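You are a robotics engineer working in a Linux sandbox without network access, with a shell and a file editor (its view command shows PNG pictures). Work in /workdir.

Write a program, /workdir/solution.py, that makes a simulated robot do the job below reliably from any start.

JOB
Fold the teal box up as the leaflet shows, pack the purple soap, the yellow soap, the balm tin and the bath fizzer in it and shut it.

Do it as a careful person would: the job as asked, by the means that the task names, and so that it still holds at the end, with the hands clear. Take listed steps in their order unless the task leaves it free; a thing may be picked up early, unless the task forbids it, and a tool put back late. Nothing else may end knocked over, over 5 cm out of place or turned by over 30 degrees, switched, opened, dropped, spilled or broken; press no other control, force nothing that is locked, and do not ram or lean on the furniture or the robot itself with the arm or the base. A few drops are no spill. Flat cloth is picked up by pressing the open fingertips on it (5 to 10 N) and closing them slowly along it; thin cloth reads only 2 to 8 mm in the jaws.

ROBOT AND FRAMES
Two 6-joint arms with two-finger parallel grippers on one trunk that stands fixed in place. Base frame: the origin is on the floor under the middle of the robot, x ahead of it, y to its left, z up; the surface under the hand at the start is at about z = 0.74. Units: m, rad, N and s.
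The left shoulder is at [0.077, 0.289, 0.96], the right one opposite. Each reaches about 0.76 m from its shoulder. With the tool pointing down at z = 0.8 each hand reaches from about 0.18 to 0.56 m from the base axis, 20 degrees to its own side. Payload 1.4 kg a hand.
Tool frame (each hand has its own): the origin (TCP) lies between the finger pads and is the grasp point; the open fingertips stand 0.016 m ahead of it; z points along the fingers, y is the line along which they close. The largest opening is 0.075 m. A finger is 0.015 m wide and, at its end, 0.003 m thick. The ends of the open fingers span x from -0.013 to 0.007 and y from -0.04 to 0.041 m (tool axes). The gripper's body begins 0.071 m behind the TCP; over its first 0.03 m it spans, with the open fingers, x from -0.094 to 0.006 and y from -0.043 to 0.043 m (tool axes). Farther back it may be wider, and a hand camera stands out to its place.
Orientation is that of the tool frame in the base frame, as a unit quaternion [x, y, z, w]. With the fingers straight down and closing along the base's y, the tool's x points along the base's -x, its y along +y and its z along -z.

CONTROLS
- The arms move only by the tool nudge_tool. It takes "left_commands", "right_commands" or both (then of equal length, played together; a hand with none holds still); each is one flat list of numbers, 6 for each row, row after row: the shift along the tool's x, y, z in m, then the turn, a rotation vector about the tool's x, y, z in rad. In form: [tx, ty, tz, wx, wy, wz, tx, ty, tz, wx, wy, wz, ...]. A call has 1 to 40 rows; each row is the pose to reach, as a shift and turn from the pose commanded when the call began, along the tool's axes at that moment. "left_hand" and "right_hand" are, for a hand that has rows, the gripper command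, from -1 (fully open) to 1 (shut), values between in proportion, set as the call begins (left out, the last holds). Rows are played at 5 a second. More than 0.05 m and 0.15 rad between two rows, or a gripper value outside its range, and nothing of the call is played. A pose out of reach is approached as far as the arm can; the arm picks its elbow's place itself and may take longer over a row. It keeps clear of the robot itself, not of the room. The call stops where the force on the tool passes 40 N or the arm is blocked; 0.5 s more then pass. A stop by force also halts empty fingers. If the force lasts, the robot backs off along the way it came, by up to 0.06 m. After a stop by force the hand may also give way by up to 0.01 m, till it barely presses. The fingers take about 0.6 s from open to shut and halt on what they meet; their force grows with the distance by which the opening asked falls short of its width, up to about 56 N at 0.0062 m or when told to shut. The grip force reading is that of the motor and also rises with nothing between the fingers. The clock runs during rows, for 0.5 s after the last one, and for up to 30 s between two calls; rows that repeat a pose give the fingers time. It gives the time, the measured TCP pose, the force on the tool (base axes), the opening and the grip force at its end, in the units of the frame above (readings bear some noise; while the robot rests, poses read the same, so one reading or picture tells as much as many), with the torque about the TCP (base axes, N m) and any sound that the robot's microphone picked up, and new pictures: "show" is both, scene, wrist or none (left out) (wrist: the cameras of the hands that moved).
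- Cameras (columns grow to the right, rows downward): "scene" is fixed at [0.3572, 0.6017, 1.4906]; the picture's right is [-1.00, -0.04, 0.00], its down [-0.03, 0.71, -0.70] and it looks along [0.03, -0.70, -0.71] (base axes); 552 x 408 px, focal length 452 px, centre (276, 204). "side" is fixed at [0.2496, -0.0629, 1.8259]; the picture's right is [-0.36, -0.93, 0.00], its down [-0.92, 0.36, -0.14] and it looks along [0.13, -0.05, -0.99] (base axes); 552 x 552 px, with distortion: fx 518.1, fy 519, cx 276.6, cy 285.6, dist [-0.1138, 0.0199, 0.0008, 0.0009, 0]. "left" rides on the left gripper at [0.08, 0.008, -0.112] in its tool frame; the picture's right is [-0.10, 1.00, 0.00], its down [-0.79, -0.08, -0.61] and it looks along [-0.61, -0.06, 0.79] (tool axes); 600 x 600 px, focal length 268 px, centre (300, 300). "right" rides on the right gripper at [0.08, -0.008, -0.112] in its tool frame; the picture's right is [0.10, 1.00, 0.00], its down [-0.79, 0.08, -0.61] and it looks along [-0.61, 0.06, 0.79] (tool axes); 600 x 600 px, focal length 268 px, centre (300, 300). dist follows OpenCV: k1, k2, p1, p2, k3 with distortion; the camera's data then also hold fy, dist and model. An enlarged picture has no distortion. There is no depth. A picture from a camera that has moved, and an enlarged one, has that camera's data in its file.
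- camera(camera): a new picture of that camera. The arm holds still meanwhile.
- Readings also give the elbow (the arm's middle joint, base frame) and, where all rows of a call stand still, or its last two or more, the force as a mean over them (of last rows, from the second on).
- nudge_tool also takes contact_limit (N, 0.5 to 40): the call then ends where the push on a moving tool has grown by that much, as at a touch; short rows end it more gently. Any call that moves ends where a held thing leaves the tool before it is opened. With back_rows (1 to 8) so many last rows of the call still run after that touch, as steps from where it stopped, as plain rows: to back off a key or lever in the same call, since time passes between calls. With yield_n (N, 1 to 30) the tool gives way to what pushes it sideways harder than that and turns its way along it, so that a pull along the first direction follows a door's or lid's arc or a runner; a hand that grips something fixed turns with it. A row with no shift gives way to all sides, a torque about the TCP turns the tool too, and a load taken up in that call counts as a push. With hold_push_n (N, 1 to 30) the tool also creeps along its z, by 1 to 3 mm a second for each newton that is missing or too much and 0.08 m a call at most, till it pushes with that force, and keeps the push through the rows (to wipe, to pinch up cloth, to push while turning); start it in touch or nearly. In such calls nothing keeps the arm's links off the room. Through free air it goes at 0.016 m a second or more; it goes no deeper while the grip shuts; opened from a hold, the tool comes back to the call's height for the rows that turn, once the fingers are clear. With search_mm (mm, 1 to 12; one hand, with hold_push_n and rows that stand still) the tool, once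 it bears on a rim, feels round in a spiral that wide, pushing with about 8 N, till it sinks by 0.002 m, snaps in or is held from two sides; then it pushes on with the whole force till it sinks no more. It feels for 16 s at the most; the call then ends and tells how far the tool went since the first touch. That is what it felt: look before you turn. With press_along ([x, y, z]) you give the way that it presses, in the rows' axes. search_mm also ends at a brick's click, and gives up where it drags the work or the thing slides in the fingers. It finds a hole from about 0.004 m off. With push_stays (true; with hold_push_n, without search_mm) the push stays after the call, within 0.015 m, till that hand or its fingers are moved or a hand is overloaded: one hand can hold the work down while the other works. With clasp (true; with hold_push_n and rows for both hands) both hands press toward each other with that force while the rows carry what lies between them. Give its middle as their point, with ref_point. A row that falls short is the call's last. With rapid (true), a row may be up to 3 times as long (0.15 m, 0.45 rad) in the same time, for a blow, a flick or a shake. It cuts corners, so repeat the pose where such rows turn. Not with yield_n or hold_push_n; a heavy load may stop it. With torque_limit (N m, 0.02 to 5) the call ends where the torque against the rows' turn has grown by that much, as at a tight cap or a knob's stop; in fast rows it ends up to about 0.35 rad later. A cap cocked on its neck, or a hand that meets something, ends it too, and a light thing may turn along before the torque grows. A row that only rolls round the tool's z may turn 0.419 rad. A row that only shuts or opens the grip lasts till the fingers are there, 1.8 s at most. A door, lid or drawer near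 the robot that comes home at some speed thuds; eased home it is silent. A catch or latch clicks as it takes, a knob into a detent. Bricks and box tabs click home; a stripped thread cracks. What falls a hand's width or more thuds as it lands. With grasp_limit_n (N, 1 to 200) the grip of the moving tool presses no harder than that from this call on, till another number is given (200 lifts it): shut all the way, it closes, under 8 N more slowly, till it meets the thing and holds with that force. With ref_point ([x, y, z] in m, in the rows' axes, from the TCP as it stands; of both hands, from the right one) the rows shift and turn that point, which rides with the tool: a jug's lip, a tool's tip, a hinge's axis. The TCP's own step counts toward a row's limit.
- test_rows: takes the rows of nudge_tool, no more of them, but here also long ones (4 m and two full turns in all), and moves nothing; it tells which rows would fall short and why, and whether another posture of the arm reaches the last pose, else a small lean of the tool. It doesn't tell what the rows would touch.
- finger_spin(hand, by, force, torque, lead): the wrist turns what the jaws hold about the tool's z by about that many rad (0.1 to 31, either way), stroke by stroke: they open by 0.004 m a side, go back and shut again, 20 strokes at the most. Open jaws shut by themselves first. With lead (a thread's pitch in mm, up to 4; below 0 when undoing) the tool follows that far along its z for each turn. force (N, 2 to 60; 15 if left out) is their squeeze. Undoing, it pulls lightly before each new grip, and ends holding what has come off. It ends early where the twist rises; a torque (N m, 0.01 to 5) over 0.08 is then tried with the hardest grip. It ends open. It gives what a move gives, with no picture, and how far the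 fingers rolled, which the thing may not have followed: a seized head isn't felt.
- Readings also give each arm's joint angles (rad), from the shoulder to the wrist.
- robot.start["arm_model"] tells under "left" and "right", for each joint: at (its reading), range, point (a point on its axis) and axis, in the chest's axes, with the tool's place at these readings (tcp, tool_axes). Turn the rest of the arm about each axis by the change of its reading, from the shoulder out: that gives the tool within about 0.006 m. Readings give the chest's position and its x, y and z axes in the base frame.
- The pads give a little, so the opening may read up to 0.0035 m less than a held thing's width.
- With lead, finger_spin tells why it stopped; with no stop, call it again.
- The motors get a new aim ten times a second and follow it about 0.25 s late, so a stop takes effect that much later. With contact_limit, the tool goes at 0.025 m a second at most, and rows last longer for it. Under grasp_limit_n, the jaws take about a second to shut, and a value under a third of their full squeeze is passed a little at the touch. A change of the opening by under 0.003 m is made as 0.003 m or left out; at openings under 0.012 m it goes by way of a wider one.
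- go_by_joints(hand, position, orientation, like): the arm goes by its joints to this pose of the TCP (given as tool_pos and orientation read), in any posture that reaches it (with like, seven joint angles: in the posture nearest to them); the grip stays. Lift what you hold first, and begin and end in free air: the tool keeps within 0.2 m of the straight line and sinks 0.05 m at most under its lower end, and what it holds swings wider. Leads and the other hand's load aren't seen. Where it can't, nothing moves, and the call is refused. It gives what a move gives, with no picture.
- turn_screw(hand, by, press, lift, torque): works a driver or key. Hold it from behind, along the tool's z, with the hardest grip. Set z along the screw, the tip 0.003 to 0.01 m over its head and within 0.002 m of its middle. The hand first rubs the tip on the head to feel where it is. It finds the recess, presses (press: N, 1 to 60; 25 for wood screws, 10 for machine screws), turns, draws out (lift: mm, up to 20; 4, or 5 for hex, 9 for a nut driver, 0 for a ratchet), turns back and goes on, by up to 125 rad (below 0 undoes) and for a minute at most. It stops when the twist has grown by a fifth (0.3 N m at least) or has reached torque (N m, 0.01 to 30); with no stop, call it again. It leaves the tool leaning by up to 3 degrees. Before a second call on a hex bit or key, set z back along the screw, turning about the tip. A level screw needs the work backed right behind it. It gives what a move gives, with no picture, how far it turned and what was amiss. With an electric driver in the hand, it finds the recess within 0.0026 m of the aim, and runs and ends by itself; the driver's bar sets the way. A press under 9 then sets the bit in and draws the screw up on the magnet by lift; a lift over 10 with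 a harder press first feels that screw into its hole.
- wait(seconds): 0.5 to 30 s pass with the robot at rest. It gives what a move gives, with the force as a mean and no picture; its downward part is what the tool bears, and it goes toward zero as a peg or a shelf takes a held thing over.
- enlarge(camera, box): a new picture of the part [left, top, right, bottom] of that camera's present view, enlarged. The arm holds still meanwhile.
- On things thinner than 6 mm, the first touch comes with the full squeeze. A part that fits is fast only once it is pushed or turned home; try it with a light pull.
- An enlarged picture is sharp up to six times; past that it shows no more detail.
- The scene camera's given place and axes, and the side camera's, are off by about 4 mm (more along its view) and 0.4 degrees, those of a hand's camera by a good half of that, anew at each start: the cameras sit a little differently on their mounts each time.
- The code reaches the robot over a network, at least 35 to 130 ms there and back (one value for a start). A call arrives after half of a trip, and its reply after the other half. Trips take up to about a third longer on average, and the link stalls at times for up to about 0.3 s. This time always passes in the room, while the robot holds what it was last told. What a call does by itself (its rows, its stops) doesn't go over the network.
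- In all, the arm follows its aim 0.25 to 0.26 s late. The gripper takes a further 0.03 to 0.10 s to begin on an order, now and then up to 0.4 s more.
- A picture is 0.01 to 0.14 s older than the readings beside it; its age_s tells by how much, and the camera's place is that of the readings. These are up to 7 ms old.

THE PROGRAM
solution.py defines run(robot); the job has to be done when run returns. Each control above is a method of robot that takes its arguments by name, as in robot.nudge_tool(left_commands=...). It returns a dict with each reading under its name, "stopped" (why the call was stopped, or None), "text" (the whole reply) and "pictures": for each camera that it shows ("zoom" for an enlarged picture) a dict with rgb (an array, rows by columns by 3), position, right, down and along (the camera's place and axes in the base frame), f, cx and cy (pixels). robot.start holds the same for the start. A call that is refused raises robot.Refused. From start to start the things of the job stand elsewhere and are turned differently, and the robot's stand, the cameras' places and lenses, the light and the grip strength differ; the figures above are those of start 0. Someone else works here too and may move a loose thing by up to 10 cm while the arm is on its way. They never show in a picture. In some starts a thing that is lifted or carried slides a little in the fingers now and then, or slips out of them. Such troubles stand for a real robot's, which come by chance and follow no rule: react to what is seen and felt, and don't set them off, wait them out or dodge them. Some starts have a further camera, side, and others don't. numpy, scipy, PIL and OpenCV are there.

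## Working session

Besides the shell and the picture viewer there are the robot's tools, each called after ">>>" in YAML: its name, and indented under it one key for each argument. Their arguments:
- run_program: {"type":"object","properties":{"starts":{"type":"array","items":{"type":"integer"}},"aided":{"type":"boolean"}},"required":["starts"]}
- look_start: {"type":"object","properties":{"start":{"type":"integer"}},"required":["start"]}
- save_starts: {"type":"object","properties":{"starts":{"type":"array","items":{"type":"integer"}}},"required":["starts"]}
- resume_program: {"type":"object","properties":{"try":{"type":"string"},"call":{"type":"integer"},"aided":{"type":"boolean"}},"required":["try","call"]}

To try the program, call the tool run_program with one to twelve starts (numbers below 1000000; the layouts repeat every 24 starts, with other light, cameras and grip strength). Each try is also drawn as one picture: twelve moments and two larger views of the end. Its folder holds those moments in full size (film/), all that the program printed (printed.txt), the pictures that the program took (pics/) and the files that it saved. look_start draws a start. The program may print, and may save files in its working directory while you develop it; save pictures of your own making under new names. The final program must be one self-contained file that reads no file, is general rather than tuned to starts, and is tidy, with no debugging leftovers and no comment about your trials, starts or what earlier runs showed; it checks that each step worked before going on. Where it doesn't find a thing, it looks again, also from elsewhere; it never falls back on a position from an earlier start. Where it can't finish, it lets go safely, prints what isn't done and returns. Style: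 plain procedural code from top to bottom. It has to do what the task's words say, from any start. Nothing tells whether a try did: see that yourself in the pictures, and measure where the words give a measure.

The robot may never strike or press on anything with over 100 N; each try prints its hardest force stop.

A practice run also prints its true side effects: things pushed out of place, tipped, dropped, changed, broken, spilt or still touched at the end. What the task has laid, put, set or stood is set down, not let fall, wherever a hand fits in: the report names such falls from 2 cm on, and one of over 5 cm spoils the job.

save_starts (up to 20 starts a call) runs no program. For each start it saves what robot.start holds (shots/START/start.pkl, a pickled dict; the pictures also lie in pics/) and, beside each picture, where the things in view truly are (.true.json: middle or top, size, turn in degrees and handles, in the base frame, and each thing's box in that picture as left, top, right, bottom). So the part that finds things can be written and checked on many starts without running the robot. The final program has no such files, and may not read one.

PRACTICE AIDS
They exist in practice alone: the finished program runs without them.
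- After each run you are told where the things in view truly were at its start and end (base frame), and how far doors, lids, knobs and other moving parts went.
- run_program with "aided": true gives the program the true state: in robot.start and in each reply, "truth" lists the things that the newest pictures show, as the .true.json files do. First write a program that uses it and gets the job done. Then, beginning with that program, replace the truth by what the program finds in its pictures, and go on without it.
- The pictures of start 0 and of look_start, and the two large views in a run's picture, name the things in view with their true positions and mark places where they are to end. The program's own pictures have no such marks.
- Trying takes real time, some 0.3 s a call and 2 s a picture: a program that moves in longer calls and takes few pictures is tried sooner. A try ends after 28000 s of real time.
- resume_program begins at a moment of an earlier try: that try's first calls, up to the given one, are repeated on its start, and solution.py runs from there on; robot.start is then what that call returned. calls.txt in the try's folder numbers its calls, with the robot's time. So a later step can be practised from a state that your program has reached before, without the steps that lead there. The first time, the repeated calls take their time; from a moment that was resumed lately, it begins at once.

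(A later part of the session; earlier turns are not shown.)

```bash
cd /workdir; cat src/bb_things.py src/d_fold.py
```

```text
# ---------------------------------------------------------------- the things to pack, in pictures

def outline(length, width, radius, heights):
    """Points round a thing with rounded corners, at these heights above its foot."""
    points = []
    for angle in np.arange(7.5, 360, 15):
        way = np.array(cos_sin(angle))
        points += [[*(np.sign(way) * [length / 2 - radius, width / 2 - radius] + radius * way), z] for z in heights]
    return np.array(points)


SOAP = SimpleNamespace(width=0.042, length=0.066, flat=outline(0.0635, 0.0395, 0.004, (0.002, 0.021)))
SOAP_ON_EDGE = outline(0.0635, 0.02, 0.003, (0.002, 0.04))
THINGS = {'purple soap': SOAP, 'yellow soap': SOAP,
          'balm tin': SimpleNamespace(width=0.043, length=None, flat=outline(0.043, 0.043, 0.0215, (0.02,))),
          'bath fizzer': SimpleNamespace(width=0.046, length=None, flat=outline(0.045, 0.045, 0.0225, (0.002, 0.023)))}
WAYS = np.array(cos_sin(np.arange(0, 360, 15)))


def colour_masks(view):
    """Where each thing's colour is in a view, and where there is bare table or card."""
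    logs = np.log(view.rgb + 4)
    red, blue = logs[..., 0] - logs[..., 1], logs[..., 2] - logs[..., 1]
    green = view.rgb[..., 1]
    wood = (red > 0.1) & (red < 0.33) & (blue < -0.28) & (blue > -0.65) & (green > 30)
    card = view.teal > 0.08
    light = np.float32(wood * green + card * 1.3 * green)
    light = (cv2.blur(light, (91, 91)) + 1) / (cv2.blur(np.float32(wood | card), (91, 91)) + 0.01)
    return {'purple soap': (blue > 0.1) & (red > 0.08),
            'yellow soap': (blue < -0.78) & (green > 0.5 * light),
            'balm tin': (blue > -0.27) & (np.abs(red - 0.04) < 0.13) & (green > light),
            'bath fizzer': (red + 0.7 * blue > 0.14) & (blue > -0.3) & (blue < 0.1) & (green > 0.25 * light),
            'label': (blue > -0.27) & (np.abs(red - 0.04) < 0.13) & (green > 0.8 * light), 'ground': wood | card}


def on_level(view, C, uv, z):
    """The point at this height that a pixel shows."""
    ray = C[:3, :3] @ [*(uv - view.centre) / view.f, 1]
    return C[:3, 3] + ray * (z - C[2, 3]) / min(ray[2], -0.01)


def fit_shape(view, C, shape, hull):
    """The place (x, y, yaw) at which the shape has this outline in the view, the misfit and a pixel's size there."""
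    start = on_level(view, C, hull.mean(0), TABLE + 0.015)
    scale = (start - C[:3, 3]) @ C[:3, 2] / view.f
    target = (hull @ WAYS).max(0)

    def misses(x):
        points = shape @ turn([0, 0, x[2]]).T + [x[0], x[1], TABLE]
        return scale * ((project(view, C, points) @ WAYS).max(0) - target)

    x = min(([*start[:2], yaw] for yaw in np.arange(0, 3.1, 0.26)), key=lambda x: np.std(misses(x)))
    for _ in range(4):
        J = np.array([(misses(x + d) - misses(x)) / 1e-4 for d in 1e-4 * np.eye(3)]).T
        x = x - np.linalg.solve(J.T @ J + 1e-5 * np.eye(3), J.T @ misses(x))
    return x, np.sqrt(np.mean(misses(x) ** 2)), scale


def outlines(colour, label):
    """The outlines of the patches of a colour. A soap's far rim may look pale, so each is also given with its label."""
    def patches(mask):
        mask = cv2.morphologyEx(np.uint8(mask), cv2.MORPH_CLOSE, np.ones((5, 5), np.uint8))
        hulls = [cv2.convexHull(c)[:, 0] for c in cv2.findContours(mask, cv2.RETR_EXTERNAL, cv2.CHAIN_APPROX_SIMPLE)[0]]
        return [np.float32(hull + 0.5) for hull in hulls if 60 < cv2.contourArea(hull) < 30000]

    hulls = patches(colour)
    for hull, white in product(hulls, patches(label)):
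        if cv2.intersectConvexConvex(hull, white)[0] > 0.15 * cv2.contourArea(white):
            middle = (white.min(0) + white.max(0)) / 2
            hulls.append(np.r_[hull, middle + 1.13 * (white - middle)])
    return [hull for hull in hulls if hull.min() > 2 and hull.max() < len(colour) - 2]


def spot_things(views):
    """The best sighting of each thing that lies in full view on the table or the card."""
    best = {}
    for view in views:
        C, masks = camera_pose(view), colour_masks(view)
        for name, thing in THINGS.items():
            shapes = [thing.flat] + [SOAP_ON_EDGE] * (thing is SOAP)
            for hull, shape in product(outlines(masks[name], masks['label'] & (thing is SOAP)), shapes):
                place, misfit, scale = fit_shape(view, C, shape, hull)
                ring = hull[(hull @ WAYS).argmax(0)] + WAYS.T * 0.007 / scale
                free = lookup(np.float32(masks['ground']), ring[None]).mean()
                doubt = misfit + 2 * scale + 0.008 * (1 - free) + 0.001 * (shape is SOAP_ON_EDGE)
                likely = misfit < 0.0023 and free > (0.75 if name == 'balm tin' else 0.55) and 0.1 < place[0] < 0.8
                if likely and doubt < best.get(name, [1])[0]:
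                    best[name] = doubt, place
                    S.on_edge[name] = shape is SOAP_ON_EDGE
    return {name: place for name, (_, place) in best.items()}


# ---------------------------------------------------------------- folding a flap

def crease(name, width, along, camera):
    """Break the crease of a flap that lies flat.

    One fingertip holds the card down inside the crease. The other is squeezed on the flap's edge and rolls it up,
    briskly, because it creeps off so thin an edge."""
    def astride(gap, roll, height=0.0, force=(0, 0), share=0.0):
        span = gap + 0.004
        place = [width - 0.068, HALF + height] + share * polar(span, roll)
        return at_hinge(h, hinge(name, along), camera, -roll, place, (share - 0.5) * span, force)

    h = 'left'
    move({'right': aside('right'), h: pose(Rz(camera - 180) @ DOWN, (0.36, 0.14, 0.91))}, by_joints=True)
    move({h: astride(OPEN, -2, 0.06)}, by_joints=True)
    look(h)
    move({h: astride(OPEN, -2, 0.008)}, step=0.02)
    settle({h: astride(OPEN, -2, 0.008)})
    move({h: [astride(OPEN, -2, 0, (0, -n), 0.5) for n in (0, 8, 22)]}, step=0.01, linger=1)
    move({h: astride(0.066, -2, 0, (0, -22), 0.5)}, {h: 0.035}, linger=4, grasp_limit_n=16)
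    LOG('squeezed', name, jaws(h), S.reply[h + '_finger_force'], in_hinge(h, hinge(name, along), jaws(h) / 2))
    move({h: [astride(jaws(h) - 0.005 * t, 620 * width * t - 2, 0, (-7, -25)) for t in (0.25, 0.5, 0.75, 1)]}, step=0.047)
    LOG('rolled', jaws(h), S.reply[h + '_finger_force'], TRUE(h, name))
    move({h: astride(0.064, 10, 0, (0, -8))}, step=0.014)
    move({h: astride(0.07, 2, 0.002)}, {h: OPEN}, step=0.012, grasp_limit_n=200)
    move({h: astride(OPEN, -2, 0.06)})
    LOG('creased', TRUE(h, name))
    S.folds[name] = 15


def fold_over(h, name, width, along, camera, hold, far, seconds):
    """Take a creased flap up by its edge, fold it to `far` degrees and keep it there; it springs back to over half."""
    g, F, gap, start = OTHER[h], hinge(name, along), 0.026, S.folds[name]
    edge, top = polar(width, start)
    past, height = polar(0.68 * width, min(110, far - 10))
    level, flex = np.clip(top - 0.014, 0, height), -0.003

    def finger(y, z, force=(0, 0)):
        return at_hinge(h, F, camera, 14, (y, z), gap / 2, force)

    def fingertip():
        return in_hinge(h, F, gap / 2)

    def on_edge(angle):
        """The fingertip rises with the edge, so that their friction helps it along and doesn't jam it."""
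        y, z = polar(width, angle)
        return finger(y - 0.004, min(z - top + level, height), (-6, np.interp(angle, [15, 35, 55, 75], [0, 2, 2, 1])))

    move({h: finger(edge + 0.011, 0.06), g: pin(g, hold, 0.07)}, {h: gap, g: SHUT}, by_joints=True)
    move({h: [finger(edge + 0.011, level + 0.012), finger(edge + 0.01, level)], g: [pin(g, hold, 0.012), pin(g, hold)]},
         step=0.018)
    move({h: finger(edge + 0.009, level, (0, 0 if level else -1.5)), g: pin(g, hold, 0, 26)}, step=0.012, linger=1)
    if not level:
        move({h: finger(edge - 0.002, 0, (-4, -1.5))}, step=0.01, linger=1)
        LOG('at edge', name, fingertip() - [edge, level], felt(h).round(1), TRUE(h, name))
        flex = np.clip(fingertip()[0] - edge, -0.009, 0.003)
    F = shifted(F, flex * F[:3, 1])
    if start < 50:
        move({h: [on_edge(angle) for angle in np.linspace(start, 75, 7)]}, step=0.006)
        LOG('lifted', fingertip(), felt(h).round(1), TRUE(h, name))
        if not -0.8 * width < fingertip()[0] < 0.45 * width:
            raise Failed(f'the {name} does not come up')
    for force in np.arange(5 if start < 50 else 2, 10.5):  # in small steps, lest the soft arm leap over the flap
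        move({h: finger(max(past, min(0, fingertip()[0] - 0.004)), height, (-force, 0))}, step=0.012)
        LOG('pushed', force, fingertip(), felt(h).round(1), TRUE(h, name))
        if fingertip()[0] < past + 0.001:
            break
    if not -0.8 * width < fingertip()[0] < past + 0.004:
        raise Failed(f'the {name} does not go over')
    y, z = fingertip()
    radius, force = np.hypot(y, z), max(4.5, -0.9 * felt(h) @ F[:3, 1])
    move({h: [finger(*polar(radius, a), polar(force, a + 90)) for a in np.linspace(np.degrees(np.arctan2(z, y)), far, 5)[1:]]},
         step=0.01)
    LOG('far', TRUE(h, name), fingertip(), felt(h).round(1))
    pause(seconds)
    S.folds[name] = 0.57 * far
    clear = polar(width, S.folds[name])[0] + 0.014
    move({h: [finger(*polar(radius, a)) for a in np.linspace(far, S.folds[name], 4)[1:]] + [finger(clear, height), finger(clear, 0.06)],
          g: [pin(g, hold, 0, 26)] * 3 + [pin(g, hold), pin(g, hold, 0.05)]}, step=0.02)
    seen = locate(take_views(), [name])
    LOG('set', name, seen, S.folds[name], S.place, TRUE(h, name))
    if not seen:
        find_box(name)


# ---------------------------------------------------------------- the sides and their ears

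def on_base(h):
    """Where a hand holds the base down, out of the other hand's way."""
    return own_side(h, spot(0, 0.058, Rx(-22) @ DOWN))


def crease_side(h):
    name = h + ' side'
    place_box(FLAT_PLACE, 0.02, name)
    if S.folds[name] < 10:
        crease(name, 0.043, -0.02 if h == 'left' else 0.03, 180)


def fold_side(h):
    name = h + ' side'
    place_box(FLAT_PLACE, 0.035, name)
    if S.folds[name] < 7:
        crease_side(h)
        find_box(name)
    fold_over(h, name, 0.043, 0, 180, on_base(OTHER[h]), 142, 8)
    if S.folds[name] < 68:
        raise Failed(f'the {name} does not stay up')


def ear_pose(h, end, angle, force=0.0, clear=0.0, height=0.0):
    """The shut fingertips low against the outer face of an ear at this angle; `end` is -1 in front and 1 behind."""
    c, s = cos_sin(angle)
    out, inward = np.array([end * c, -s, 0]), np.array([-end * s, -c, 0])
    place = [end * 0.0733, 0.0925, 0.012 + height] + 0.037 * out - (HALF + 0.005 + clear) * inward
    roll = np.interp(angle, [0, 60], [-122, -135]) if end < 0 else np.interp(angle, [0, 90], [-50, 20])
    R = Rx(-np.interp(angle, [30, 110], [28, 14])) @ Rz(roll) @ DOWN
    B = box_frame()
    return pressing(h, B @ own_side(h, pose(R, place - R @ TIP)), B[:3, :3] @ (force * inward * [1, SIGN[h], 1]))


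def fold_ears(h):
    """Push a side's ears in, far enough for them to stay across the box."""
    g, ears = OTHER[h], {1: h + ' back ear', -1: h + ' front ear'}
    place_box(FLAT_PLACE, 0.025, h + ' side', *ears.values())
    hold = on_base(g)
    move({g: pin(g, hold, 0.07)}, {g: SHUT, h: SHUT}, by_joints=True)
    move({g: [pin(g, hold, 0.015), pin(g, hold), pin(g, hold, 0, 15)]}, step=0.015)
    for end in [end for end, name in ears.items() if S.folds[name] < 72]:
        move({h: ear_pose(h, end, 0, 0, 0.02, 0.06)}, by_joints=True)
        move({h: ear_pose(h, end, 0, 0, 0.02)}, step=0.02)
        move({h: [ear_pose(h, end, angle, np.interp(angle, [0, 25, 55], [1, 2.5, 1]))
                  for angle in (0, 12, 25, 40, 55, 70, 85, 100, 115, 138 if end > 0 else 145)]}, step=0.016)
        pause(4)
        move({h: [ear_pose(h, end, angle, 0, 0.003) for angle in (115, 95, 75)]
              + [ear_pose(h, end, 65, 0, 0.008, 0.06)]}, step=0.02)
        S.folds[ears[end]] = 85
    move({g: [pin(g, hold), pin(g, hold, 0.07)]}, step=0.02)
    find_box(h + ' side', *ears.values())
    ALL('ears')
    if min(S.folds[name] for name in ears.values()) < 65:
        raise Failed(f'the {h} ears do not stay in')


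# ---------------------------------------------------------------- the front wall

BEHIND_FRONT = spot(0.0315, 0.012, TURNED @ Rx(-28) @ DOWN)  # where the left hand holds the base of the turned box


def front(lean, place, outward=0.0, force=(0, 0)):
    """The right hand's aim at the front crease of the turned box."""
    return at_hinge('right', hinge('front'), 180, lean, place, outward, force)


def crease_front():
    """Hold the front wall down and tip the box up over it until the crease between them gives."""
    place_box(TURNED_PLACE, 0.013, 'left side', 'right side', 'front')
    if S.folds['front'] > 7:
        return
    F, hold = hinge('front'), spot(-0.0915, 0.008, TURNED @ Rx(30) @ DOWN)
    move({'right': pin('right', hold, 0.07)}, {'right': SHUT}, by_joints=True)
    grip_wall('left', on_wall('left', 'left side', 0.04, 90, 90 - S.folds['left side']), 14)
    move({'right': [pin('right', hold, 0.012), pin('right', hold), pin('right', hold, 0, 18)]}, step=0.015)
    grip = aimed('left')

    def tipped(angle, force=0):
        G = F @ pose(Rx(-angle), 0) @ np.linalg.inv(F)
        upright = pose(Ry(0.85 * angle * np.sign(F[:3, 0] @ grip[:3, 1])), 0)
        return pressing('left', G @ grip @ upright, force * G[:3, 2])

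    move({'left': [tipped(a, n) for a, n in ((10, 1.5), (20, 3), (28, 3.5), (36, 3))]}, step=0.012)
    pause(2)
    LOG('tipped', TRUE('right', 'front wall'))
    move({'left': [tipped(a) for a in (30, 20, 12)]}, step=0.015)
    move({'left': [tipped(a) for a in (9, 6, 3, 0)],
          'right': [pin('right', hold, 0, 3)] + [pin('right', hold, z) for z in (0.004, 0.01, 0.07)]}, step=0.015)
    let_go('left')
    S.folds['front'] = 10
    find_box('front')
    if S.folds['front'] < 6:
        raise Failed('the front wall could not be creased')


def crease_top():
    """Lift the front flap, grip it down to the wall's top and bend it there by lowering the wall again.

    Too shallow a grip would bend the next crease instead, so the grip starts deep and moves out until the top gives."""
    place_box(TURNED_PLACE, 0.025, 'front', 'top')
    if S.folds['top'] > 14:
        return
    gap = 0.04

    def at_top(angle, lean, lift=0.0):
        return front(lean, polar(radius, angle), force=polar(lift, angle + 90))

    move({'right': front(35, (0.106, 0.05), gap / 2), 'left': pin('left', BEHIND_FRONT, 0.07)},
         {'right': gap, 'left': SHUT}, by_joints=True)
    move({'right': [front(35, (0.104, 0.012), gap / 2), front(35, (0.102, 0.001), gap / 2)],
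          'left': [pin('left', BEHIND_FRONT, 0.012), pin('left', BEHIND_FRONT)]}, step=0.018)
    move({'right': front(35, (0.084, 0.001), gap / 2, (-1, 0)), 'left': pin('left', BEHIND_FRONT, 0, 18)}, step=0.012)
    move({'right': [front(35, polar(r, a), gap / 2, polar(2, a + 90)) for r, a in ((0.072, 10), (0.058, 28), (0.046, 48))]},
         step=0.014)
    for radius in (0.042, 0.0455, 0.048, 0.0505):
        move({'right': at_top(55, 35, 2)}, {'right': 0.016}, step=0.008, linger=1)
        move({}, {'right': SHUT}, linger=3, grasp_limit_n=50)
        LOG('gripped', jaws('right'), TRUE('right', *FRONT), in_hinge('right', hinge('front')))
        if jaws('right') < 0.001:
            raise Failed('the front flap is not between the fingers')
        move({'right': [at_top(55, lean, lift) for lean, lift in ((22, -1), (10, -3), (0, -4), (-8, -3))]}, step=0.014, linger=2)
        LOG('bent', TRUE('right', *FRONT))
        move({'right': [at_top(42, -10, -2), at_top(26, -12, -3), at_top(12, -14, -4), at_top(5, -15, -6)]}, step=0.01)
        LOG('lowered', TRUE('right', *FRONT), in_hinge('right', hinge('front')))
        if in_hinge('right', hinge('front'))[1] < 0.018:
            break
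        move({'right': [at_top(60, 0), at_top(55, 35)]}, step=0.012)
        move({}, {'right': 0.016}, linger=2)
    else:
        raise Failed('the top of the front wall does not bend')
    pause(4)
    LOG('bent', TRUE('right', *FRONT))
    move({'right': [at_top(20, -8), at_top(40, -10, 1), at_top(60, -13, 3), at_top(30, 10)]}, step=0.012)
    move({}, {'right': gap}, linger=2, grasp_limit_n=200)
    move({'right': front(10, (0.05, 0.1)), 'left': [pin('left', BEHIND_FRONT), pin('left', BEHIND_FRONT, 0.07)]}, step=0.025)
    S.folds.update(front=20, top=50)
    find_box('front', 'top')
    ALL('top')
    if S.folds['front'] + S.folds['top'] < 45:
        raise Failed('the top of the front wall could not be creased')


def leading(gap, lean, place, force=(0, 0)):
    """The right hand's aim with its inner fingertip at this place."""
    return front(lean, place, -gap / 2 - 0.002, force)


def roll_front():
    """With the inner finger, push the front wall up, its flap over the ears and the inner wall down behind them.

    The flap takes the ears along as it presses the sides upright; easing off lets them spring back to the wall."""
    gap = 0.05
    move({'right': leading(gap, 10, (0.075, 0.09)), 'left': pin('left', BEHIND_FRONT, 0.07)},
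         {'right': gap, 'left': SHUT}, by_joints=True)
    move({'right': [leading(gap, 10, (0.07, z)) for z in (0.06, 0.035, 0.022)],
          'left': [pin('left', BEHIND_FRONT, 0.012), pin('left', BEHIND_FRONT), pin('left', BEHIND_FRONT, 0, 18)]}, step=0.015)
    move({'right': [leading(gap, 10, polar(0.045, angle), polar(n, angle + 90))
                    for angle, n in ((28, 0), (45, 2), (62, 3), (80, 3.5))]}, step=0.012)
    TELL('up')
    push_along('right', [leading(gap, 10, place) for place in ((-0.004, 0.05), (-0.016, 0.054), (-0.028, 0.052))], 6, 0.008)
    TELL('over')
    move({'right': [leading(gap, 5, (-0.029, 0.047), (0, -7)), leading(gap, 0, (-0.029, 0.041), (0, -10))]}, step=0.006, linger=1)
    TELL('flat')
    for ease in (0.044, 0.047, 0.05, 0.05):
        if in_hinge('right', hinge('front'))[1] < 0.03:
            break
        move({'right': leading(gap, 0, (-0.029, ease), (-1, -0.5))}, step=0.008, linger=3)
        TELL('eased')
        move({'right': [leading(gap, 0, (-0.03, z), (0, -n)) for z, n in ((0.04, 8), (0.036, 15))]}, step=0.006, linger=2)
        TELL('bent')
    push_along('right', [leading(gap, 0, (-0.032, z)) for z in (0.02, 0.01, 0.002)], 12, 0.008)
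    move({'right': leading(gap, 0, (-0.029, 0), (2.5, -8))}, step=0.006, linger=1)
    TELL('down')
    floor = in_hinge('right', hinge('front'))[1]
    if floor > 0.014:
        raise Failed('the inner wall does not go down')
    move({'right': leading(gap, 0, (-0.027, floor + 0.007), (3, 1))}, step=0.008, linger=1)
    return floor


def seat_front(floor):
    """Pinch the inner wall upright, then ease the grip and push: the sliding fingers take the tabs into their slots."""
    middle = -0.005
    for height in (0.007, 0.013, 0.01, 0.007, 0.013, 0.01):
        move({'right': front(0, (middle, floor + height))}, {'right': SHUT}, linger=5, grasp_limit_n=200)
        TELL('pinched')
        if jaws('right') < 0.006:
            raise Failed('the inner wall is not between the fingers')
        if jaws('right') < 0.0105:
            move({}, {'right': SHUT}, linger=5, grasp_limit_n=14)
            move({'right': front(0, in_hinge('right', hinge('front')), force=(0, -21))}, step=0.004, linger=2)
            TELL(('seat', S.reply['right_finger_force']))
            relax('right')
        if S.clicks:
            return
        middle = in_hinge('right', hinge('front'))[0]
        move({}, {'right': jaws('right') + 0.006}, linger=1, grasp_limit_n=200)
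        move({'right': front(0, (middle, floor + 0.012))}, step=0.012)


def press_front():
    """Press the latched wall home from above."""
    middle = in_hinge('right', hinge('front'))[0]
    move({}, {'right': 0.022}, linger=1, grasp_limit_n=200)
    move({'right': front(0, (middle, 0.056))}, step=0.02)
    move({}, {'right': SHUT}, linger=2)
    for y in (middle - 0.001, middle - 0.004):
        move({'right': front(0, (y, 0.054))}, step=0.02)
        settle({'right': front(0, (y, 0.054))})
        move({'right': [front(0, (y, 0.044), force=(0, -n)) for n in (0, 8, 16, 24)]}, step=0.008, linger=2)
        TELL('pressed')
        move({'right': [front(0, (y, 0.047)), front(0, (y, 0.054))]}, step=0.02)
    rise(['right'], 0.1)


def lock_front():
    place_box(TURNED_PLACE, 0.025, 'front', 'top', 'inner')
    S.folds.update(front=50, top=52, inner=25)
    floor = roll_front()
    S.clicks = 0
    seat_front(floor)
    press_front()
    move({'left': [pin('left', BEHIND_FRONT), pin('left', BEHIND_FRONT, 0.09)]}, step=0.02)
    S.folds.update({name: 90 for h in HANDS for name in ('front', 'top', 'inner', h + ' side', h + ' front ear')})
    find_box('front')
    if S.folds['front'] < 78:
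        raise Failed('the front wall does not stay up')
```

```bash
cd /workdir; cat src/e_carry.py src/f_lid.py src/g_run.py; ls dev; cat dev/full.sh dev/m.sh dev/f.sh
```

```text
# ---------------------------------------------------------------- moving the things

PAD = np.array([-0.003, 0.0, 0.009])  # the middle of a grip on a thing, in the tool frame
PARKING = {'left': [(0.33, 0.44), (0.425, 0.44), (0.51, 0.40)], 'right': [(0.33, -0.36), (0.33, -0.46), (0.41, -0.41)]}
SLOTS = {'left': [(0.031, 0.042), (0.031, -0.034)], 'right': [(-0.02, 0.042), (-0.02, -0.034)]}


def find_thing(name):
    """Look for a thing from above both sides of the table, and from elsewhere if it isn't there."""
    for R, place in ((DOWN, (0.38, 0.30, 0.97)), (Ry(-30) @ DOWN, (0.49, 0.18, 0.95)),
                     (Rz(-60) @ DOWN, (0.32, 0.42, 0.94)), (Rz(-90) @ DOWN, (0.36, 0.15, 0.94)),
                     (Rz(40) @ Ry(-20) @ DOWN, (0.46, 0.36, 0.95)), (DOWN, (0.42, 0.12, 0.93)),
                     (DOWN, (0.30, 0.14, 0.95))):
        seen = spot_things(views_from(R, place))
        S.things.update(seen)
        if name in seen:
            return
    raise Failed(f'the {name} was not found')


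def grasp(place, camera, lean, height=0.0):
    """The fingers round a thing at this place, with the camera toward `camera` degrees."""
    R = Rz(camera - 180) @ DOWN @ Ry(lean)
    return pose(R, [place[0], place[1], TABLE + 0.014 + height] - R @ PAD)


def rated_grasps(h, name, place, lean, turns):
    """The grasps at a place that are within the arm's range, as (cost, camera), the camera at these turns from its yaw."""
    others = np.array([p[:2] for n, p in S.things.items() if n != name] + [(0, 0)])
    rated = []
    for camera in np.degrees(place[2]) + np.array(turns):
        M = grasp(place, camera, lean)
        margin = min(reach_margin(h, M), reach_margin(h, shifted(M, [0, 0, 0.08])))
        ahead = apply(M, [CAMERA, BODY])[:, 0]
        room = np.linalg.norm(apply(M, [[0, 0.043, 0], [0, -0.043, 0]])[:, None, :2] - others, axis=2).min()
        tight = max(0, 0.18 - ahead.min()) + max(0, 0.05 - room) + (h == 'right') * max(0, ahead.max() - 0.48) / 4
        if margin > 1:
            rated.append((abs(ik(h, M)[5]) + max(0, 12 - margin) + 400 * tight, camera))
    return rated


def plan_carry(name, goals, packing):
    """The handiest way to take a thing to one of these goals (hand, place), if it can be, unlike those tried before."""
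    start, thing, plans = S.things[name], THINGS[name], []
    grips = [(thing.width, (0, 180) if thing.length else range(0, 360, 15))]
    if thing.length and not packing:
        grips.append((thing.length, (90, 270)))
    for (h, goal), lean in product(goals, (0, -15, -30) if packing else (0, -15, 15, -30, 30, -42)):
        ends = rated_grasps(h, name, goal, lean, range(0, 360, 180 if packing else 30))
        for (width, turns), (toll, last) in product(grips, sorted(ends)[:1]):
            for cost, camera in rated_grasps(h, name, start, lean, turns):
                R = grasp(start, camera, lean)[:3, :3]
                cost += sum(5 for earlier in S.tried if np.linalg.norm(rotvec(earlier.T @ R)) < 0.2)
                plans.append(SimpleNamespace(cost=cost + toll + 0.1 * abs(lean) + 8 * (width > thing.width), hand=h,
                                             goal=goal, lean=lean, width=width, first=camera, last=last, yaw=start[2]))
    for plan in sorted(plans, key=lambda p: p.cost)[:60]:
        path = [grasp(start, plan.first, plan.lean, z) for z in (0.07, 0)] + [grasp(plan.goal, plan.last, plan.lean, z) for z in (0, 0.08)]
        if reachable(plan.hand, [shifted(M, [-0.01, 0, 0]) for M in path]):
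            S.tried.append(path[0][:3, :3])
            return plan


def look_at(h, name):
    """Measure a thing from where the hand hovers, or else search for it. Tells how far it is from where it was."""
    place = S.things[name]
    seen = spot_things(take_views([h]))
    S.things.update(seen)
    if name not in seen:
        LOG('!!UNSEEN', name)
        rise([h], 0.1)
        find_thing(name)
        return np.inf
    return np.linalg.norm(seen[name][:2] - place[:2])


def lay_flat(h, M):
    """Grip a soap that stands on its edge at this pose, and tip it onto its face."""
    move({h: M}, step=0.02)
    move({}, {h: SHUT}, linger=3, grasp_limit_n=15)
    tipped = max((M @ pose(Rx(angle), PAD - Rx(angle) @ PAD) for angle in (45, -45)), key=lambda T: reach_margin(h, T))
    move({h: tipped}, step=0.02)
    move({}, {h: 0.045}, linger=2, grasp_limit_n=200)
    move({h: shifted(tipped, -0.06 * tipped[:3, 2])}, step=0.015)


def pick_up(name, plan):
    """Look at the thing from close by and grip it. Gives the direction of the camera."""
    h, camera = plan.hand, plan.first
    for height, slack in ((0.07, 0.015), (0.042, 0.008)):
        move({h: grasp(S.things[name], camera, plan.lean, height)}, {h: OPEN}, by_joints=True, linger=1)
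        shift = look_at(h, name)
        turned = (np.degrees(S.things[name][2] - plan.yaw) + 90) % 180 - 90 if THINGS[name].length else 0
        if shift > slack or abs(turned) > 15:
            raise Failed(f'the {name} is not where it was seen')
        camera = plan.first + turned
    if S.on_edge[name]:
        lay_flat(h, grasp(S.things[name], camera, plan.lean, 0.018))
        raise Failed(f'the {name} stood on its edge')
    move({h: grasp(S.things[name], camera, plan.lean, 0.026)}, step=0.02)
    settle({h: grasp(S.things[name], camera, plan.lean, 0.026)}, (OPEN - plan.width) / 6)
    move({h: grasp(S.things[name], camera, plan.lean)}, step=0.02, linger=1)
    LOG('round', name, apply(where(h), PAD), felt(h).round(1))
    if apply(where(h), PAD)[2] > TABLE + 0.021:
        raise Failed(f'the fingers did not come down round the {name}')
    move({}, {h: SHUT}, linger=3, grasp_limit_n=15)
    LOG('gripped', name, S.things[name], vars(plan), jaws(h))
    if abs(jaws(h) - plan.width) > 0.006:
        raise Failed(f'the {name} is not between the fingers')
    return camera


def carry(name, plan, gate=None):
    """Carry a thing low over the table and set it down at its goal.

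    A gate is the way into the box: a point outside it, a point inside it and the height between them."""
    first = pick_up(name, plan)
    h, goal, lean, last = plan.hand, plan.goal, plan.lean, plan.last
    start, steps = S.things[name], np.linspace(0, 1, 9)
    places = start[:2] + steps[:, None] * ((gate[0] if gate else goal)[:2] - start[:2])
    change = ik(h, grasp(goal, last, lean)) - ik(h, grasp(start, first, lean))
    last += 360 * round((first - last + SIGN[h] * np.degrees(change[5] - change[0])) / 360)  # the way that the wrist can turn
    crowded = any(np.linalg.norm(places - p[:2], axis=1).min() < 0.08 for n, p in S.things.items() if n != name)
    path = [grasp(p, first + t * (last - first), lean, 0.034 if crowded else 0.014) for p, t in zip(places, steps)]
    if gate:
        path += [grasp(p, last, lean, gate[2]) for p in (gate[0], gate[0], gate[1], goal)]
    move({h: path}, step=0.025)
    move({h: grasp(goal, last, lean, 0.002 if gate else -0.001)}, step=0.012, linger=1)
    LOG('down', name, jaws(h), apply(where(h), PAD), felt(h).round(1))
    move({}, {h: plan.width + 0.011}, linger=1, grasp_limit_n=200)
    move({h: grasp(goal, last, lean, 0.08)}, step=0.025)
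    S.things[name], S.tried = goal, []
    move({}, {h: OPEN}, linger=1)
    off = look_at(h, name)
    LOG('lies', name, off)


def room_at(place, name):
    """How far a place is from the other things."""
    return min([np.linalg.norm(p[:2] - place[:2]) for n, p in S.things.items() if n != name] + [1])


def parked(name):
    return min(np.linalg.norm(S.things[name][:2] - place) for h in HANDS for place in PARKING[h]) < 0.03


def park(name):
    """Move a thing to the side, out of the way of the box."""
    if name not in S.things:
        find_thing(name)
    if parked(name):
        return
    move({h: aside(h) for h in HANDS}, {h: OPEN for h in HANDS}, by_joints=True)
    goals = [(h, np.array([*max(PARKING[h], key=lambda p: min(0.088, room_at(p, name))), 0.0])) for h in HANDS]
    plan = plan_carry(name, [(h, goal) for h, goal in goals if room_at(goal, name) > 0.06 and SIGN[h] * S.things[name][1] > -0.08], False)
    if not plan:
        del S.things[name]
        raise Failed(f'the {name} is out of reach')
    carry(name, plan)
    go_home()
    if not parked(name):
        raise Failed(f'the {name} could not be moved aside')


def packed(name):
    x, y, _ = apply(np.linalg.inv(box_frame()), [*S.things[name][:2], TABLE])
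    return abs(x) < 0.05 and abs(y) < 0.065


def pack(name):
    """Put a thing in a free quarter of the box: over the front wall from the right, between the ears from the left."""
    place_box(TURNED_PLACE, 0.025)
    if name not in S.things:
        find_thing(name)
    if packed(name):
        return
    B, h = box_frame(), 'left' if S.things[name][1] > S.place[1] else 'right'
    x, y = max(SLOTS[h] + SLOTS[OTHER[h]], key=lambda p: min(0.045, room_at(apply(B, [*p, 0]), name)))
    lane, height = (0, 0.036) if h == 'left' else (y, 0.05)
    move({OTHER[h]: aside(OTHER[h])}, by_joints=True)
    plan = plan_carry(name, [(h, np.array([*apply(B, [x, y, 0])[:2], S.place[2] + np.pi / 2]))], True)
    if plan:
        carry(name, plan, (apply(B, [0.125 * SIGN[h], lane, 0]), apply(B, [x, lane, 0]), height))
    else:
        park(name)
    if not packed(name):
        raise Failed(f'the {name} is not in the box')


# ---------------------------------------------------------------- the lid

# For each flap of the lid: where the box has to lie; the flap's width, the place along its crease and the direction of the
# left hand's camera, for creasing and for folding; where the right hand holds the lid, how far and how long the flap is
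# folded; and the least angle at which it must stay. The wings have to pass the sides by themselves; the tuck keeps some spring.
LID_FLAPS = {
    'right wing': SimpleNamespace(place=TURNED_PLACE + [-0.011, 0, 0], crease=(0.034, -0.2, 90), edge=(0.034, -0.21, 270),
                                  fold=(spot(0.15, 0.055, TURNED @ Rx(28) @ Rz(120) @ DOWN), 166, 5), least=86),
    'left wing': SimpleNamespace(place=TURNED_PLACE + [0.006, -0.005, 0], crease=(0.034, 0.22, 90), edge=(0.034, 0.22, 90),
                                 fold=(spot(0.155, -0.053, TURNED @ Rx(28) @ Rz(30) @ DOWN), 166, 5), least=86),
    'tuck': SimpleNamespace(place=TURNED_PLACE, crease=(0.035, 0, 180), edge=(0.035, 0, 180),
                            fold=(spot(0.165, 0, TURNED @ Rx(25) @ DOWN), 114, 0.5), least=45)}
TUCK_GAP = 0.034  # the right hand's opening while it works on the lid


def fold_flap(name):
    flap = LID_FLAPS[name]
    place_box(flap.place, 0.016, name, about=0.2)
    if S.folds[name] < 10:
        crease(name, *flap.crease)
        place_box(flap.place, 0.016, name, about=0.2)
    move({'right': aside('right'), 'left': pose(Rz(flap.edge[2] - 180) @ DOWN, (0.38, 0.18, 0.9))}, {'left': 0.026}, by_joints=True)
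    fold_over('left', name, *flap.edge, *flap.fold)
    move({'right': aside('right')}, by_joints=True)
    if S.folds[name] < flap.least:
        raise Failed(f'the {name} does not stay in')


def crease_back():
    """Lift the lid by its tuck to break the back wall's crease. A pull keeps the lid's own crease straight."""
    place_box(TURNED_PLACE, 0.02, 'tuck', 'back', 'lid')
    if S.folds['back'] > 13:
        return
    hold = spot(0.066, 0.012, TURNED @ Rx(10) @ Rz(-12) @ DOWN)
    move({'right': pin('right', hold, 0.06)}, {'right': SHUT}, by_joints=True)
    grip_wall('left', on_wall('left', 'tuck', 0, 180, 35), 28)
    S.folds.update(back=0, lid=0)
    F, grip = hinge('back'), on_wall('left', 'tuck', 0, 180, 35)

    def swung(angle, pull=0):
        tip = apply(F @ pose(Rx(angle), 0) @ np.linalg.inv(F), apply(grip, TIP))
        R = turn(np.radians(0.65 * angle) * F[:3, 0]) @ grip[:3, :3]
        return pressing('left', pose(R, tip - R @ TIP), F[:3, :3] @ [0, *polar(pull, angle + 14)])

    move({'right': [pin('right', hold, 0.012), pin('right', hold), pin('right', hold, 0, 24)]}, step=0.015)
    move({'left': [swung(angle, pull) for angle, pull in ((8, 3), (18, 8), (30, 10), (42, 10), (55, 7))]}, step=0.012)
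    LOG('lifted', TRUE('left', *LID), felt('left').round(1))
    pause(2.5)
    move({'left': [swung(45, 2), swung(30), swung(18)]}, step=0.02)
    move({'right': [pin('right', hold), pin('right', hold, 0.07)]}, step=0.015)
    move({}, {'left': 0.05}, linger=2, grasp_limit_n=200)
    move({'left': shifted(aimed('left'), [0, 0, 0.06])})
    S.folds.update(back=18, tuck=50)
    find_box('back', 'lid')
    ALL('back')
    if S.folds['back'] < 13:
        raise Failed('the back wall could not be creased')


def behind(lean, place, force=(0, 0)):
    """The left hand's aim at the back crease of the turned box."""
    return at_hinge('left', hinge('back'), 180, lean, place, 0, force)


def push_lid_over():
    """Lift the lid that lies back, and the back wall with it, and push on until the lid's crease gives."""
    move({'left': [behind(lean, (y, z), (-n, 0)) for lean, y, z, n in (
        (60, 0.125, 0.05, 0), (60, 0.09, 0.075, 0.5), (58, 0.05, 0.087, 1), (52, 0.02, 0.088, 1.2),
        (45, -0.005, 0.086, 1.5))]}, step=0.013)
    push_along('left', [behind(lean, (y, z)) for lean, y, z in (
        (40, -0.018, 0.082), (36, -0.028, 0.078), (36, -0.038, 0.075), (36, -0.046, 0.072))], 8)
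    move({'left': behind(36, (in_hinge('left', hinge('back'))[0] - 0.002, 0.069), (-0.5, -2))}, step=0.01)


def push_back_wall():
    """Under a lid that is creased already, push on the wall itself; else the wings would come down on the ears."""
    move({'left': [behind(lean, (y, z), (-n, 0)) for lean, y, z, n in (
        (60, 0.06, 0.02, 0), (50, 0.025, 0.031, 0.5), (45, 0.008, 0.037, 1.5), (40, 0, 0.038, 3))]}, step=0.013, linger=1)
    move({'left': [behind(36, (-0.004, 0.05), (-2.5, 0)), behind(36, (-0.012, 0.052), (-1, -2))]}, step=0.008, linger=1)


def raise_lid():
    """Get under the lid and stand the back wall up, with the right hand as a stop in front."""
    move({'left': behind(45, (0.23, 0.13)), 'right': front(35, (0.008, 0.07))}, {h: SHUT for h in HANDS}, by_joints=True)
    move({'left': [behind(60, place) for place in ((0.235, 0.03), (0.2, 0.012), (0.16, 0.015))],
          'right': [front(35, (0.008, 0.012)), front(35, (0.008, 0)), front(35, (0.008, 0), force=(0, -20))]}, step=0.02)
    if S.folds['back'] + S.folds['lid'] > 70:
        push_back_wall()
    else:
        push_lid_over()
    move({'right': [front(35, (0.008, 0.002)), front(25, (0.035, 0.02)), front(15, (0.035, 0.07))]}, step=0.02)
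    move({'right': front(15, (0.04, 0.13))}, {'right': TUCK_GAP})
    S.folds.update(back=90, lid=55, tuck=50)
    look('right', 'lid')
    LOG('raised', S.place, S.folds['lid'], TRUE('left', *LID), in_hinge('left', hinge('back')), felt('left').round(1))
    if not 25 < S.folds['lid'] < 75:
        raise Failed('the lid does not lean over the box')


def tuck_in():
    """With the left hand as a stop behind the box, lead the tuck in behind the inner wall."""
    def on_tuck(tilt, slope, clear=0.0, force=0.0):
        """The outer fingertip on the tuck, the lid `tilt` degrees above level and the tuck `slope` degrees below."""
        corner = [-0.153, 0.044 + clear] + polar(0.143, tilt)
        lean = np.degrees(np.arcsin((polar(0.023, tilt + slope)[1] + HALF) / (TUCK_GAP + 0.002))) - tilt + 9
        return front(lean, corner + polar(0.023, -slope) + polar(HALF, 90 - slope), TUCK_GAP / 2, (-force, 0))

    move({'right': [on_tuck(32, 22, 0.06), on_tuck(46, 8, 0.02), on_tuck(46, 8, 0.004)]}, step=0.02)
    move({'right': [on_tuck(40, 16), on_tuck(33, 27), on_tuck(26, 42, 0, 0.5)]}, step=0.01)
    TELL_LID('taken')
    move({'left': [behind(30, (0, 0.075)), behind(20, (0.025, 0.055)), behind(10, (0.02, 0.012)), behind(8, (0.006, 0.008))]},
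         step=0.015)
    settle({'left': behind(8, (0.006, 0.008))})
    move({'left': [behind(8, (0.006, 0)), behind(8, (0.006, 0), (0, -20))]}, step=0.012)
    for tilt, slope in ((25, 52), (25, 66), (23, 80), (20, 88), (17, 92), (14, 94)):
        push_along('right', [on_tuck(tilt, slope, 0, 1)], 5.5, 0.008)
        TELL_LID((tilt, slope))
        if np.linalg.norm(felt('right')[:2]) > 8:
            raise Failed('the tuck does not give')
    gap = TUCK_GAP + 0.006
    move({'right': [front(lean, (y, 0.051), gap / 2, (-n, -1)) for lean, y, n in ((26, -0.017, 3), (16, -0.012, 1.5), (6, -0.006, 0))]},
         {'right': gap}, step=0.01, linger=1)
    TELL_LID('handed')
    press_lid()
    move({'left': [behind(8, (0.009, 0.002)), behind(8, (0.03, 0.03)), behind(15, (0.09, 0.1))]}, step=0.015)


def on_lid(height):
    """The right hand's inner fingertip over the lid's front edge."""
    return leading(jaws('right'), 12, (-0.026, height))


def press_lid():
    """Press the lid's front edge down, and keep it there while its creases settle. Tells whether it went all the way."""
    move({'right': on_lid(0.051)}, step=0.008)
    push_along('right', [on_lid(z) for z in (0.047, 0.045, 0.043, 0.043)], 10, 0.005)
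    TELL_LID('down')
    down = np.linalg.norm(felt('right')) < 8
    pause(8)
    move({'right': on_lid(0.11)}, step=0.015)
    return down


def measure_lid():
    """Tell from above whether the lid lies back, stands or is down. Gives the angle by which it is open."""
    views = views_from(DOWN, (0.30, 0.2, 0.95))
    states = [{**S.folds, 'back': back, 'lid': lid, 'tuck': tuck} for back, lid, tuck in
              ((14, 6, 50), (30, 15, 50), (50, 28, 50), (52, 49, 55), (89, 78, 94), (89, 91, 90))]
    S.folds = max(states, key=lambda folds: cover(views, folds))
    LOG('state', [round(cover(views, f)) for f in states])
    find_box(*(['lid'] if S.folds['back'] > 80 else ['back', 'lid']))
    ALL('lid')
    return 180 - S.folds['back'] - S.folds['lid']


def shut_box():
    if measure_lid() > 30:
        place_box(TURNED_PLACE, 0.03, 'back', 'lid')
        raise_lid()
        tuck_in()
        if measure_lid() > 30:
            raise Failed('the lid springs open')
    move({'left': aside('left')}, {'right': 0.05}, by_joints=True)
    move({'right': on_lid(0.13)}, by_joints=True)
    if not press_lid() or measure_lid() > 5:
        raise Failed('the lid does not stay shut')


# ---------------------------------------------------------------- the job

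def clear_table():
    persist(find_blank)
    for name in sorted(THINGS, key=lambda n: -abs(S.things.get(n, [0, 1])[1])):
        persist(park, name, tries=8)
    CHECK('cleared')


def fold_tray():
    for step in (crease_side, fold_side, fold_ears):
        for h in HANDS:
            persist(step, h, tries=6)
        CHECK(step.__name__)
    for step in (crease_front, crease_top, lock_front):
        persist(step)
        CHECK(step.__name__)


def pack_things():
    for name in sorted(THINGS, key=lambda n: abs(S.things[n][1])):
        persist(pack, name, tries=8)
    S.things = {}
    CHECK('packed')


def shut_lid():
    for name in LID_FLAPS:
        persist(fold_flap, name, tries=7)
    CHECK('flaps')
    persist(crease_back)
    CHECK('back')
    persist(shut_box)


def run(robot):
    begin(robot)
    stages = {'making room': clear_table, 'folding the box up': fold_tray, 'packing the things': pack_things,
              'shutting the box': shut_lid}
    for done, stage in enumerate(stages.values()):
        try:
            stage()
        except Failed as failure:
            back_off()
            print(f'Stopped because {failure}. Not done: {", ".join(list(stages)[done:])}.')
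            return
    print('The box is folded, packed and shut.')
b.sh
cal.pkl
d_fold_iron.bak
dry.py
e1.py
e10.py
e2.py
e3.py
e4.py
e5.py
e6.py
e7.py
e8.py
e9.py
ed.py
f.sh
final.py
final_v1.py
flakes.py
full.sh
geo.py
harness.py
l.sh
layouts.py
leaf.pkl
leaf.py
lib0.py
lk.py
m.sh
main.py
mc.py
s.sh
sheet.py
src_v1
t1.py
t10.py
t2.py
t3.py
t4.py
t5.py
t6.py
t7.py
t8.py
t9.py
vis0.py
vt.py
x.sh
#!/bin/bash
/workdir/dev/m.sh <<'EOT'
def main(robot):
    START(robot)
    _run_stages()
def _run_stages():
    clear_table(); fold_tray(); pack_things(); shut_lid(); ALL('end'); LOG('DONE')
EOT
true
#!/bin/bash
# m.sh  (main on stdin)
cat > /workdir/dev/main.py; cat /workdir/src/*.py /workdir/dev/harness.py /workdir/dev/main.py > /workdir/solution.py; python3 -m py_compile /workdir/solution.py && python3 -m pyflakes /workdir/solution.py 2>/dev/null | grep undefined
#!/bin/bash
/workdir/dev/l.sh | grep "##\|!!\| end \|DONE\|Failed:\|Error" | grep -v "LOOK True\|heard: click" | sed 's|/workdir/runs/||' | cut -c1-${1:-170}
```

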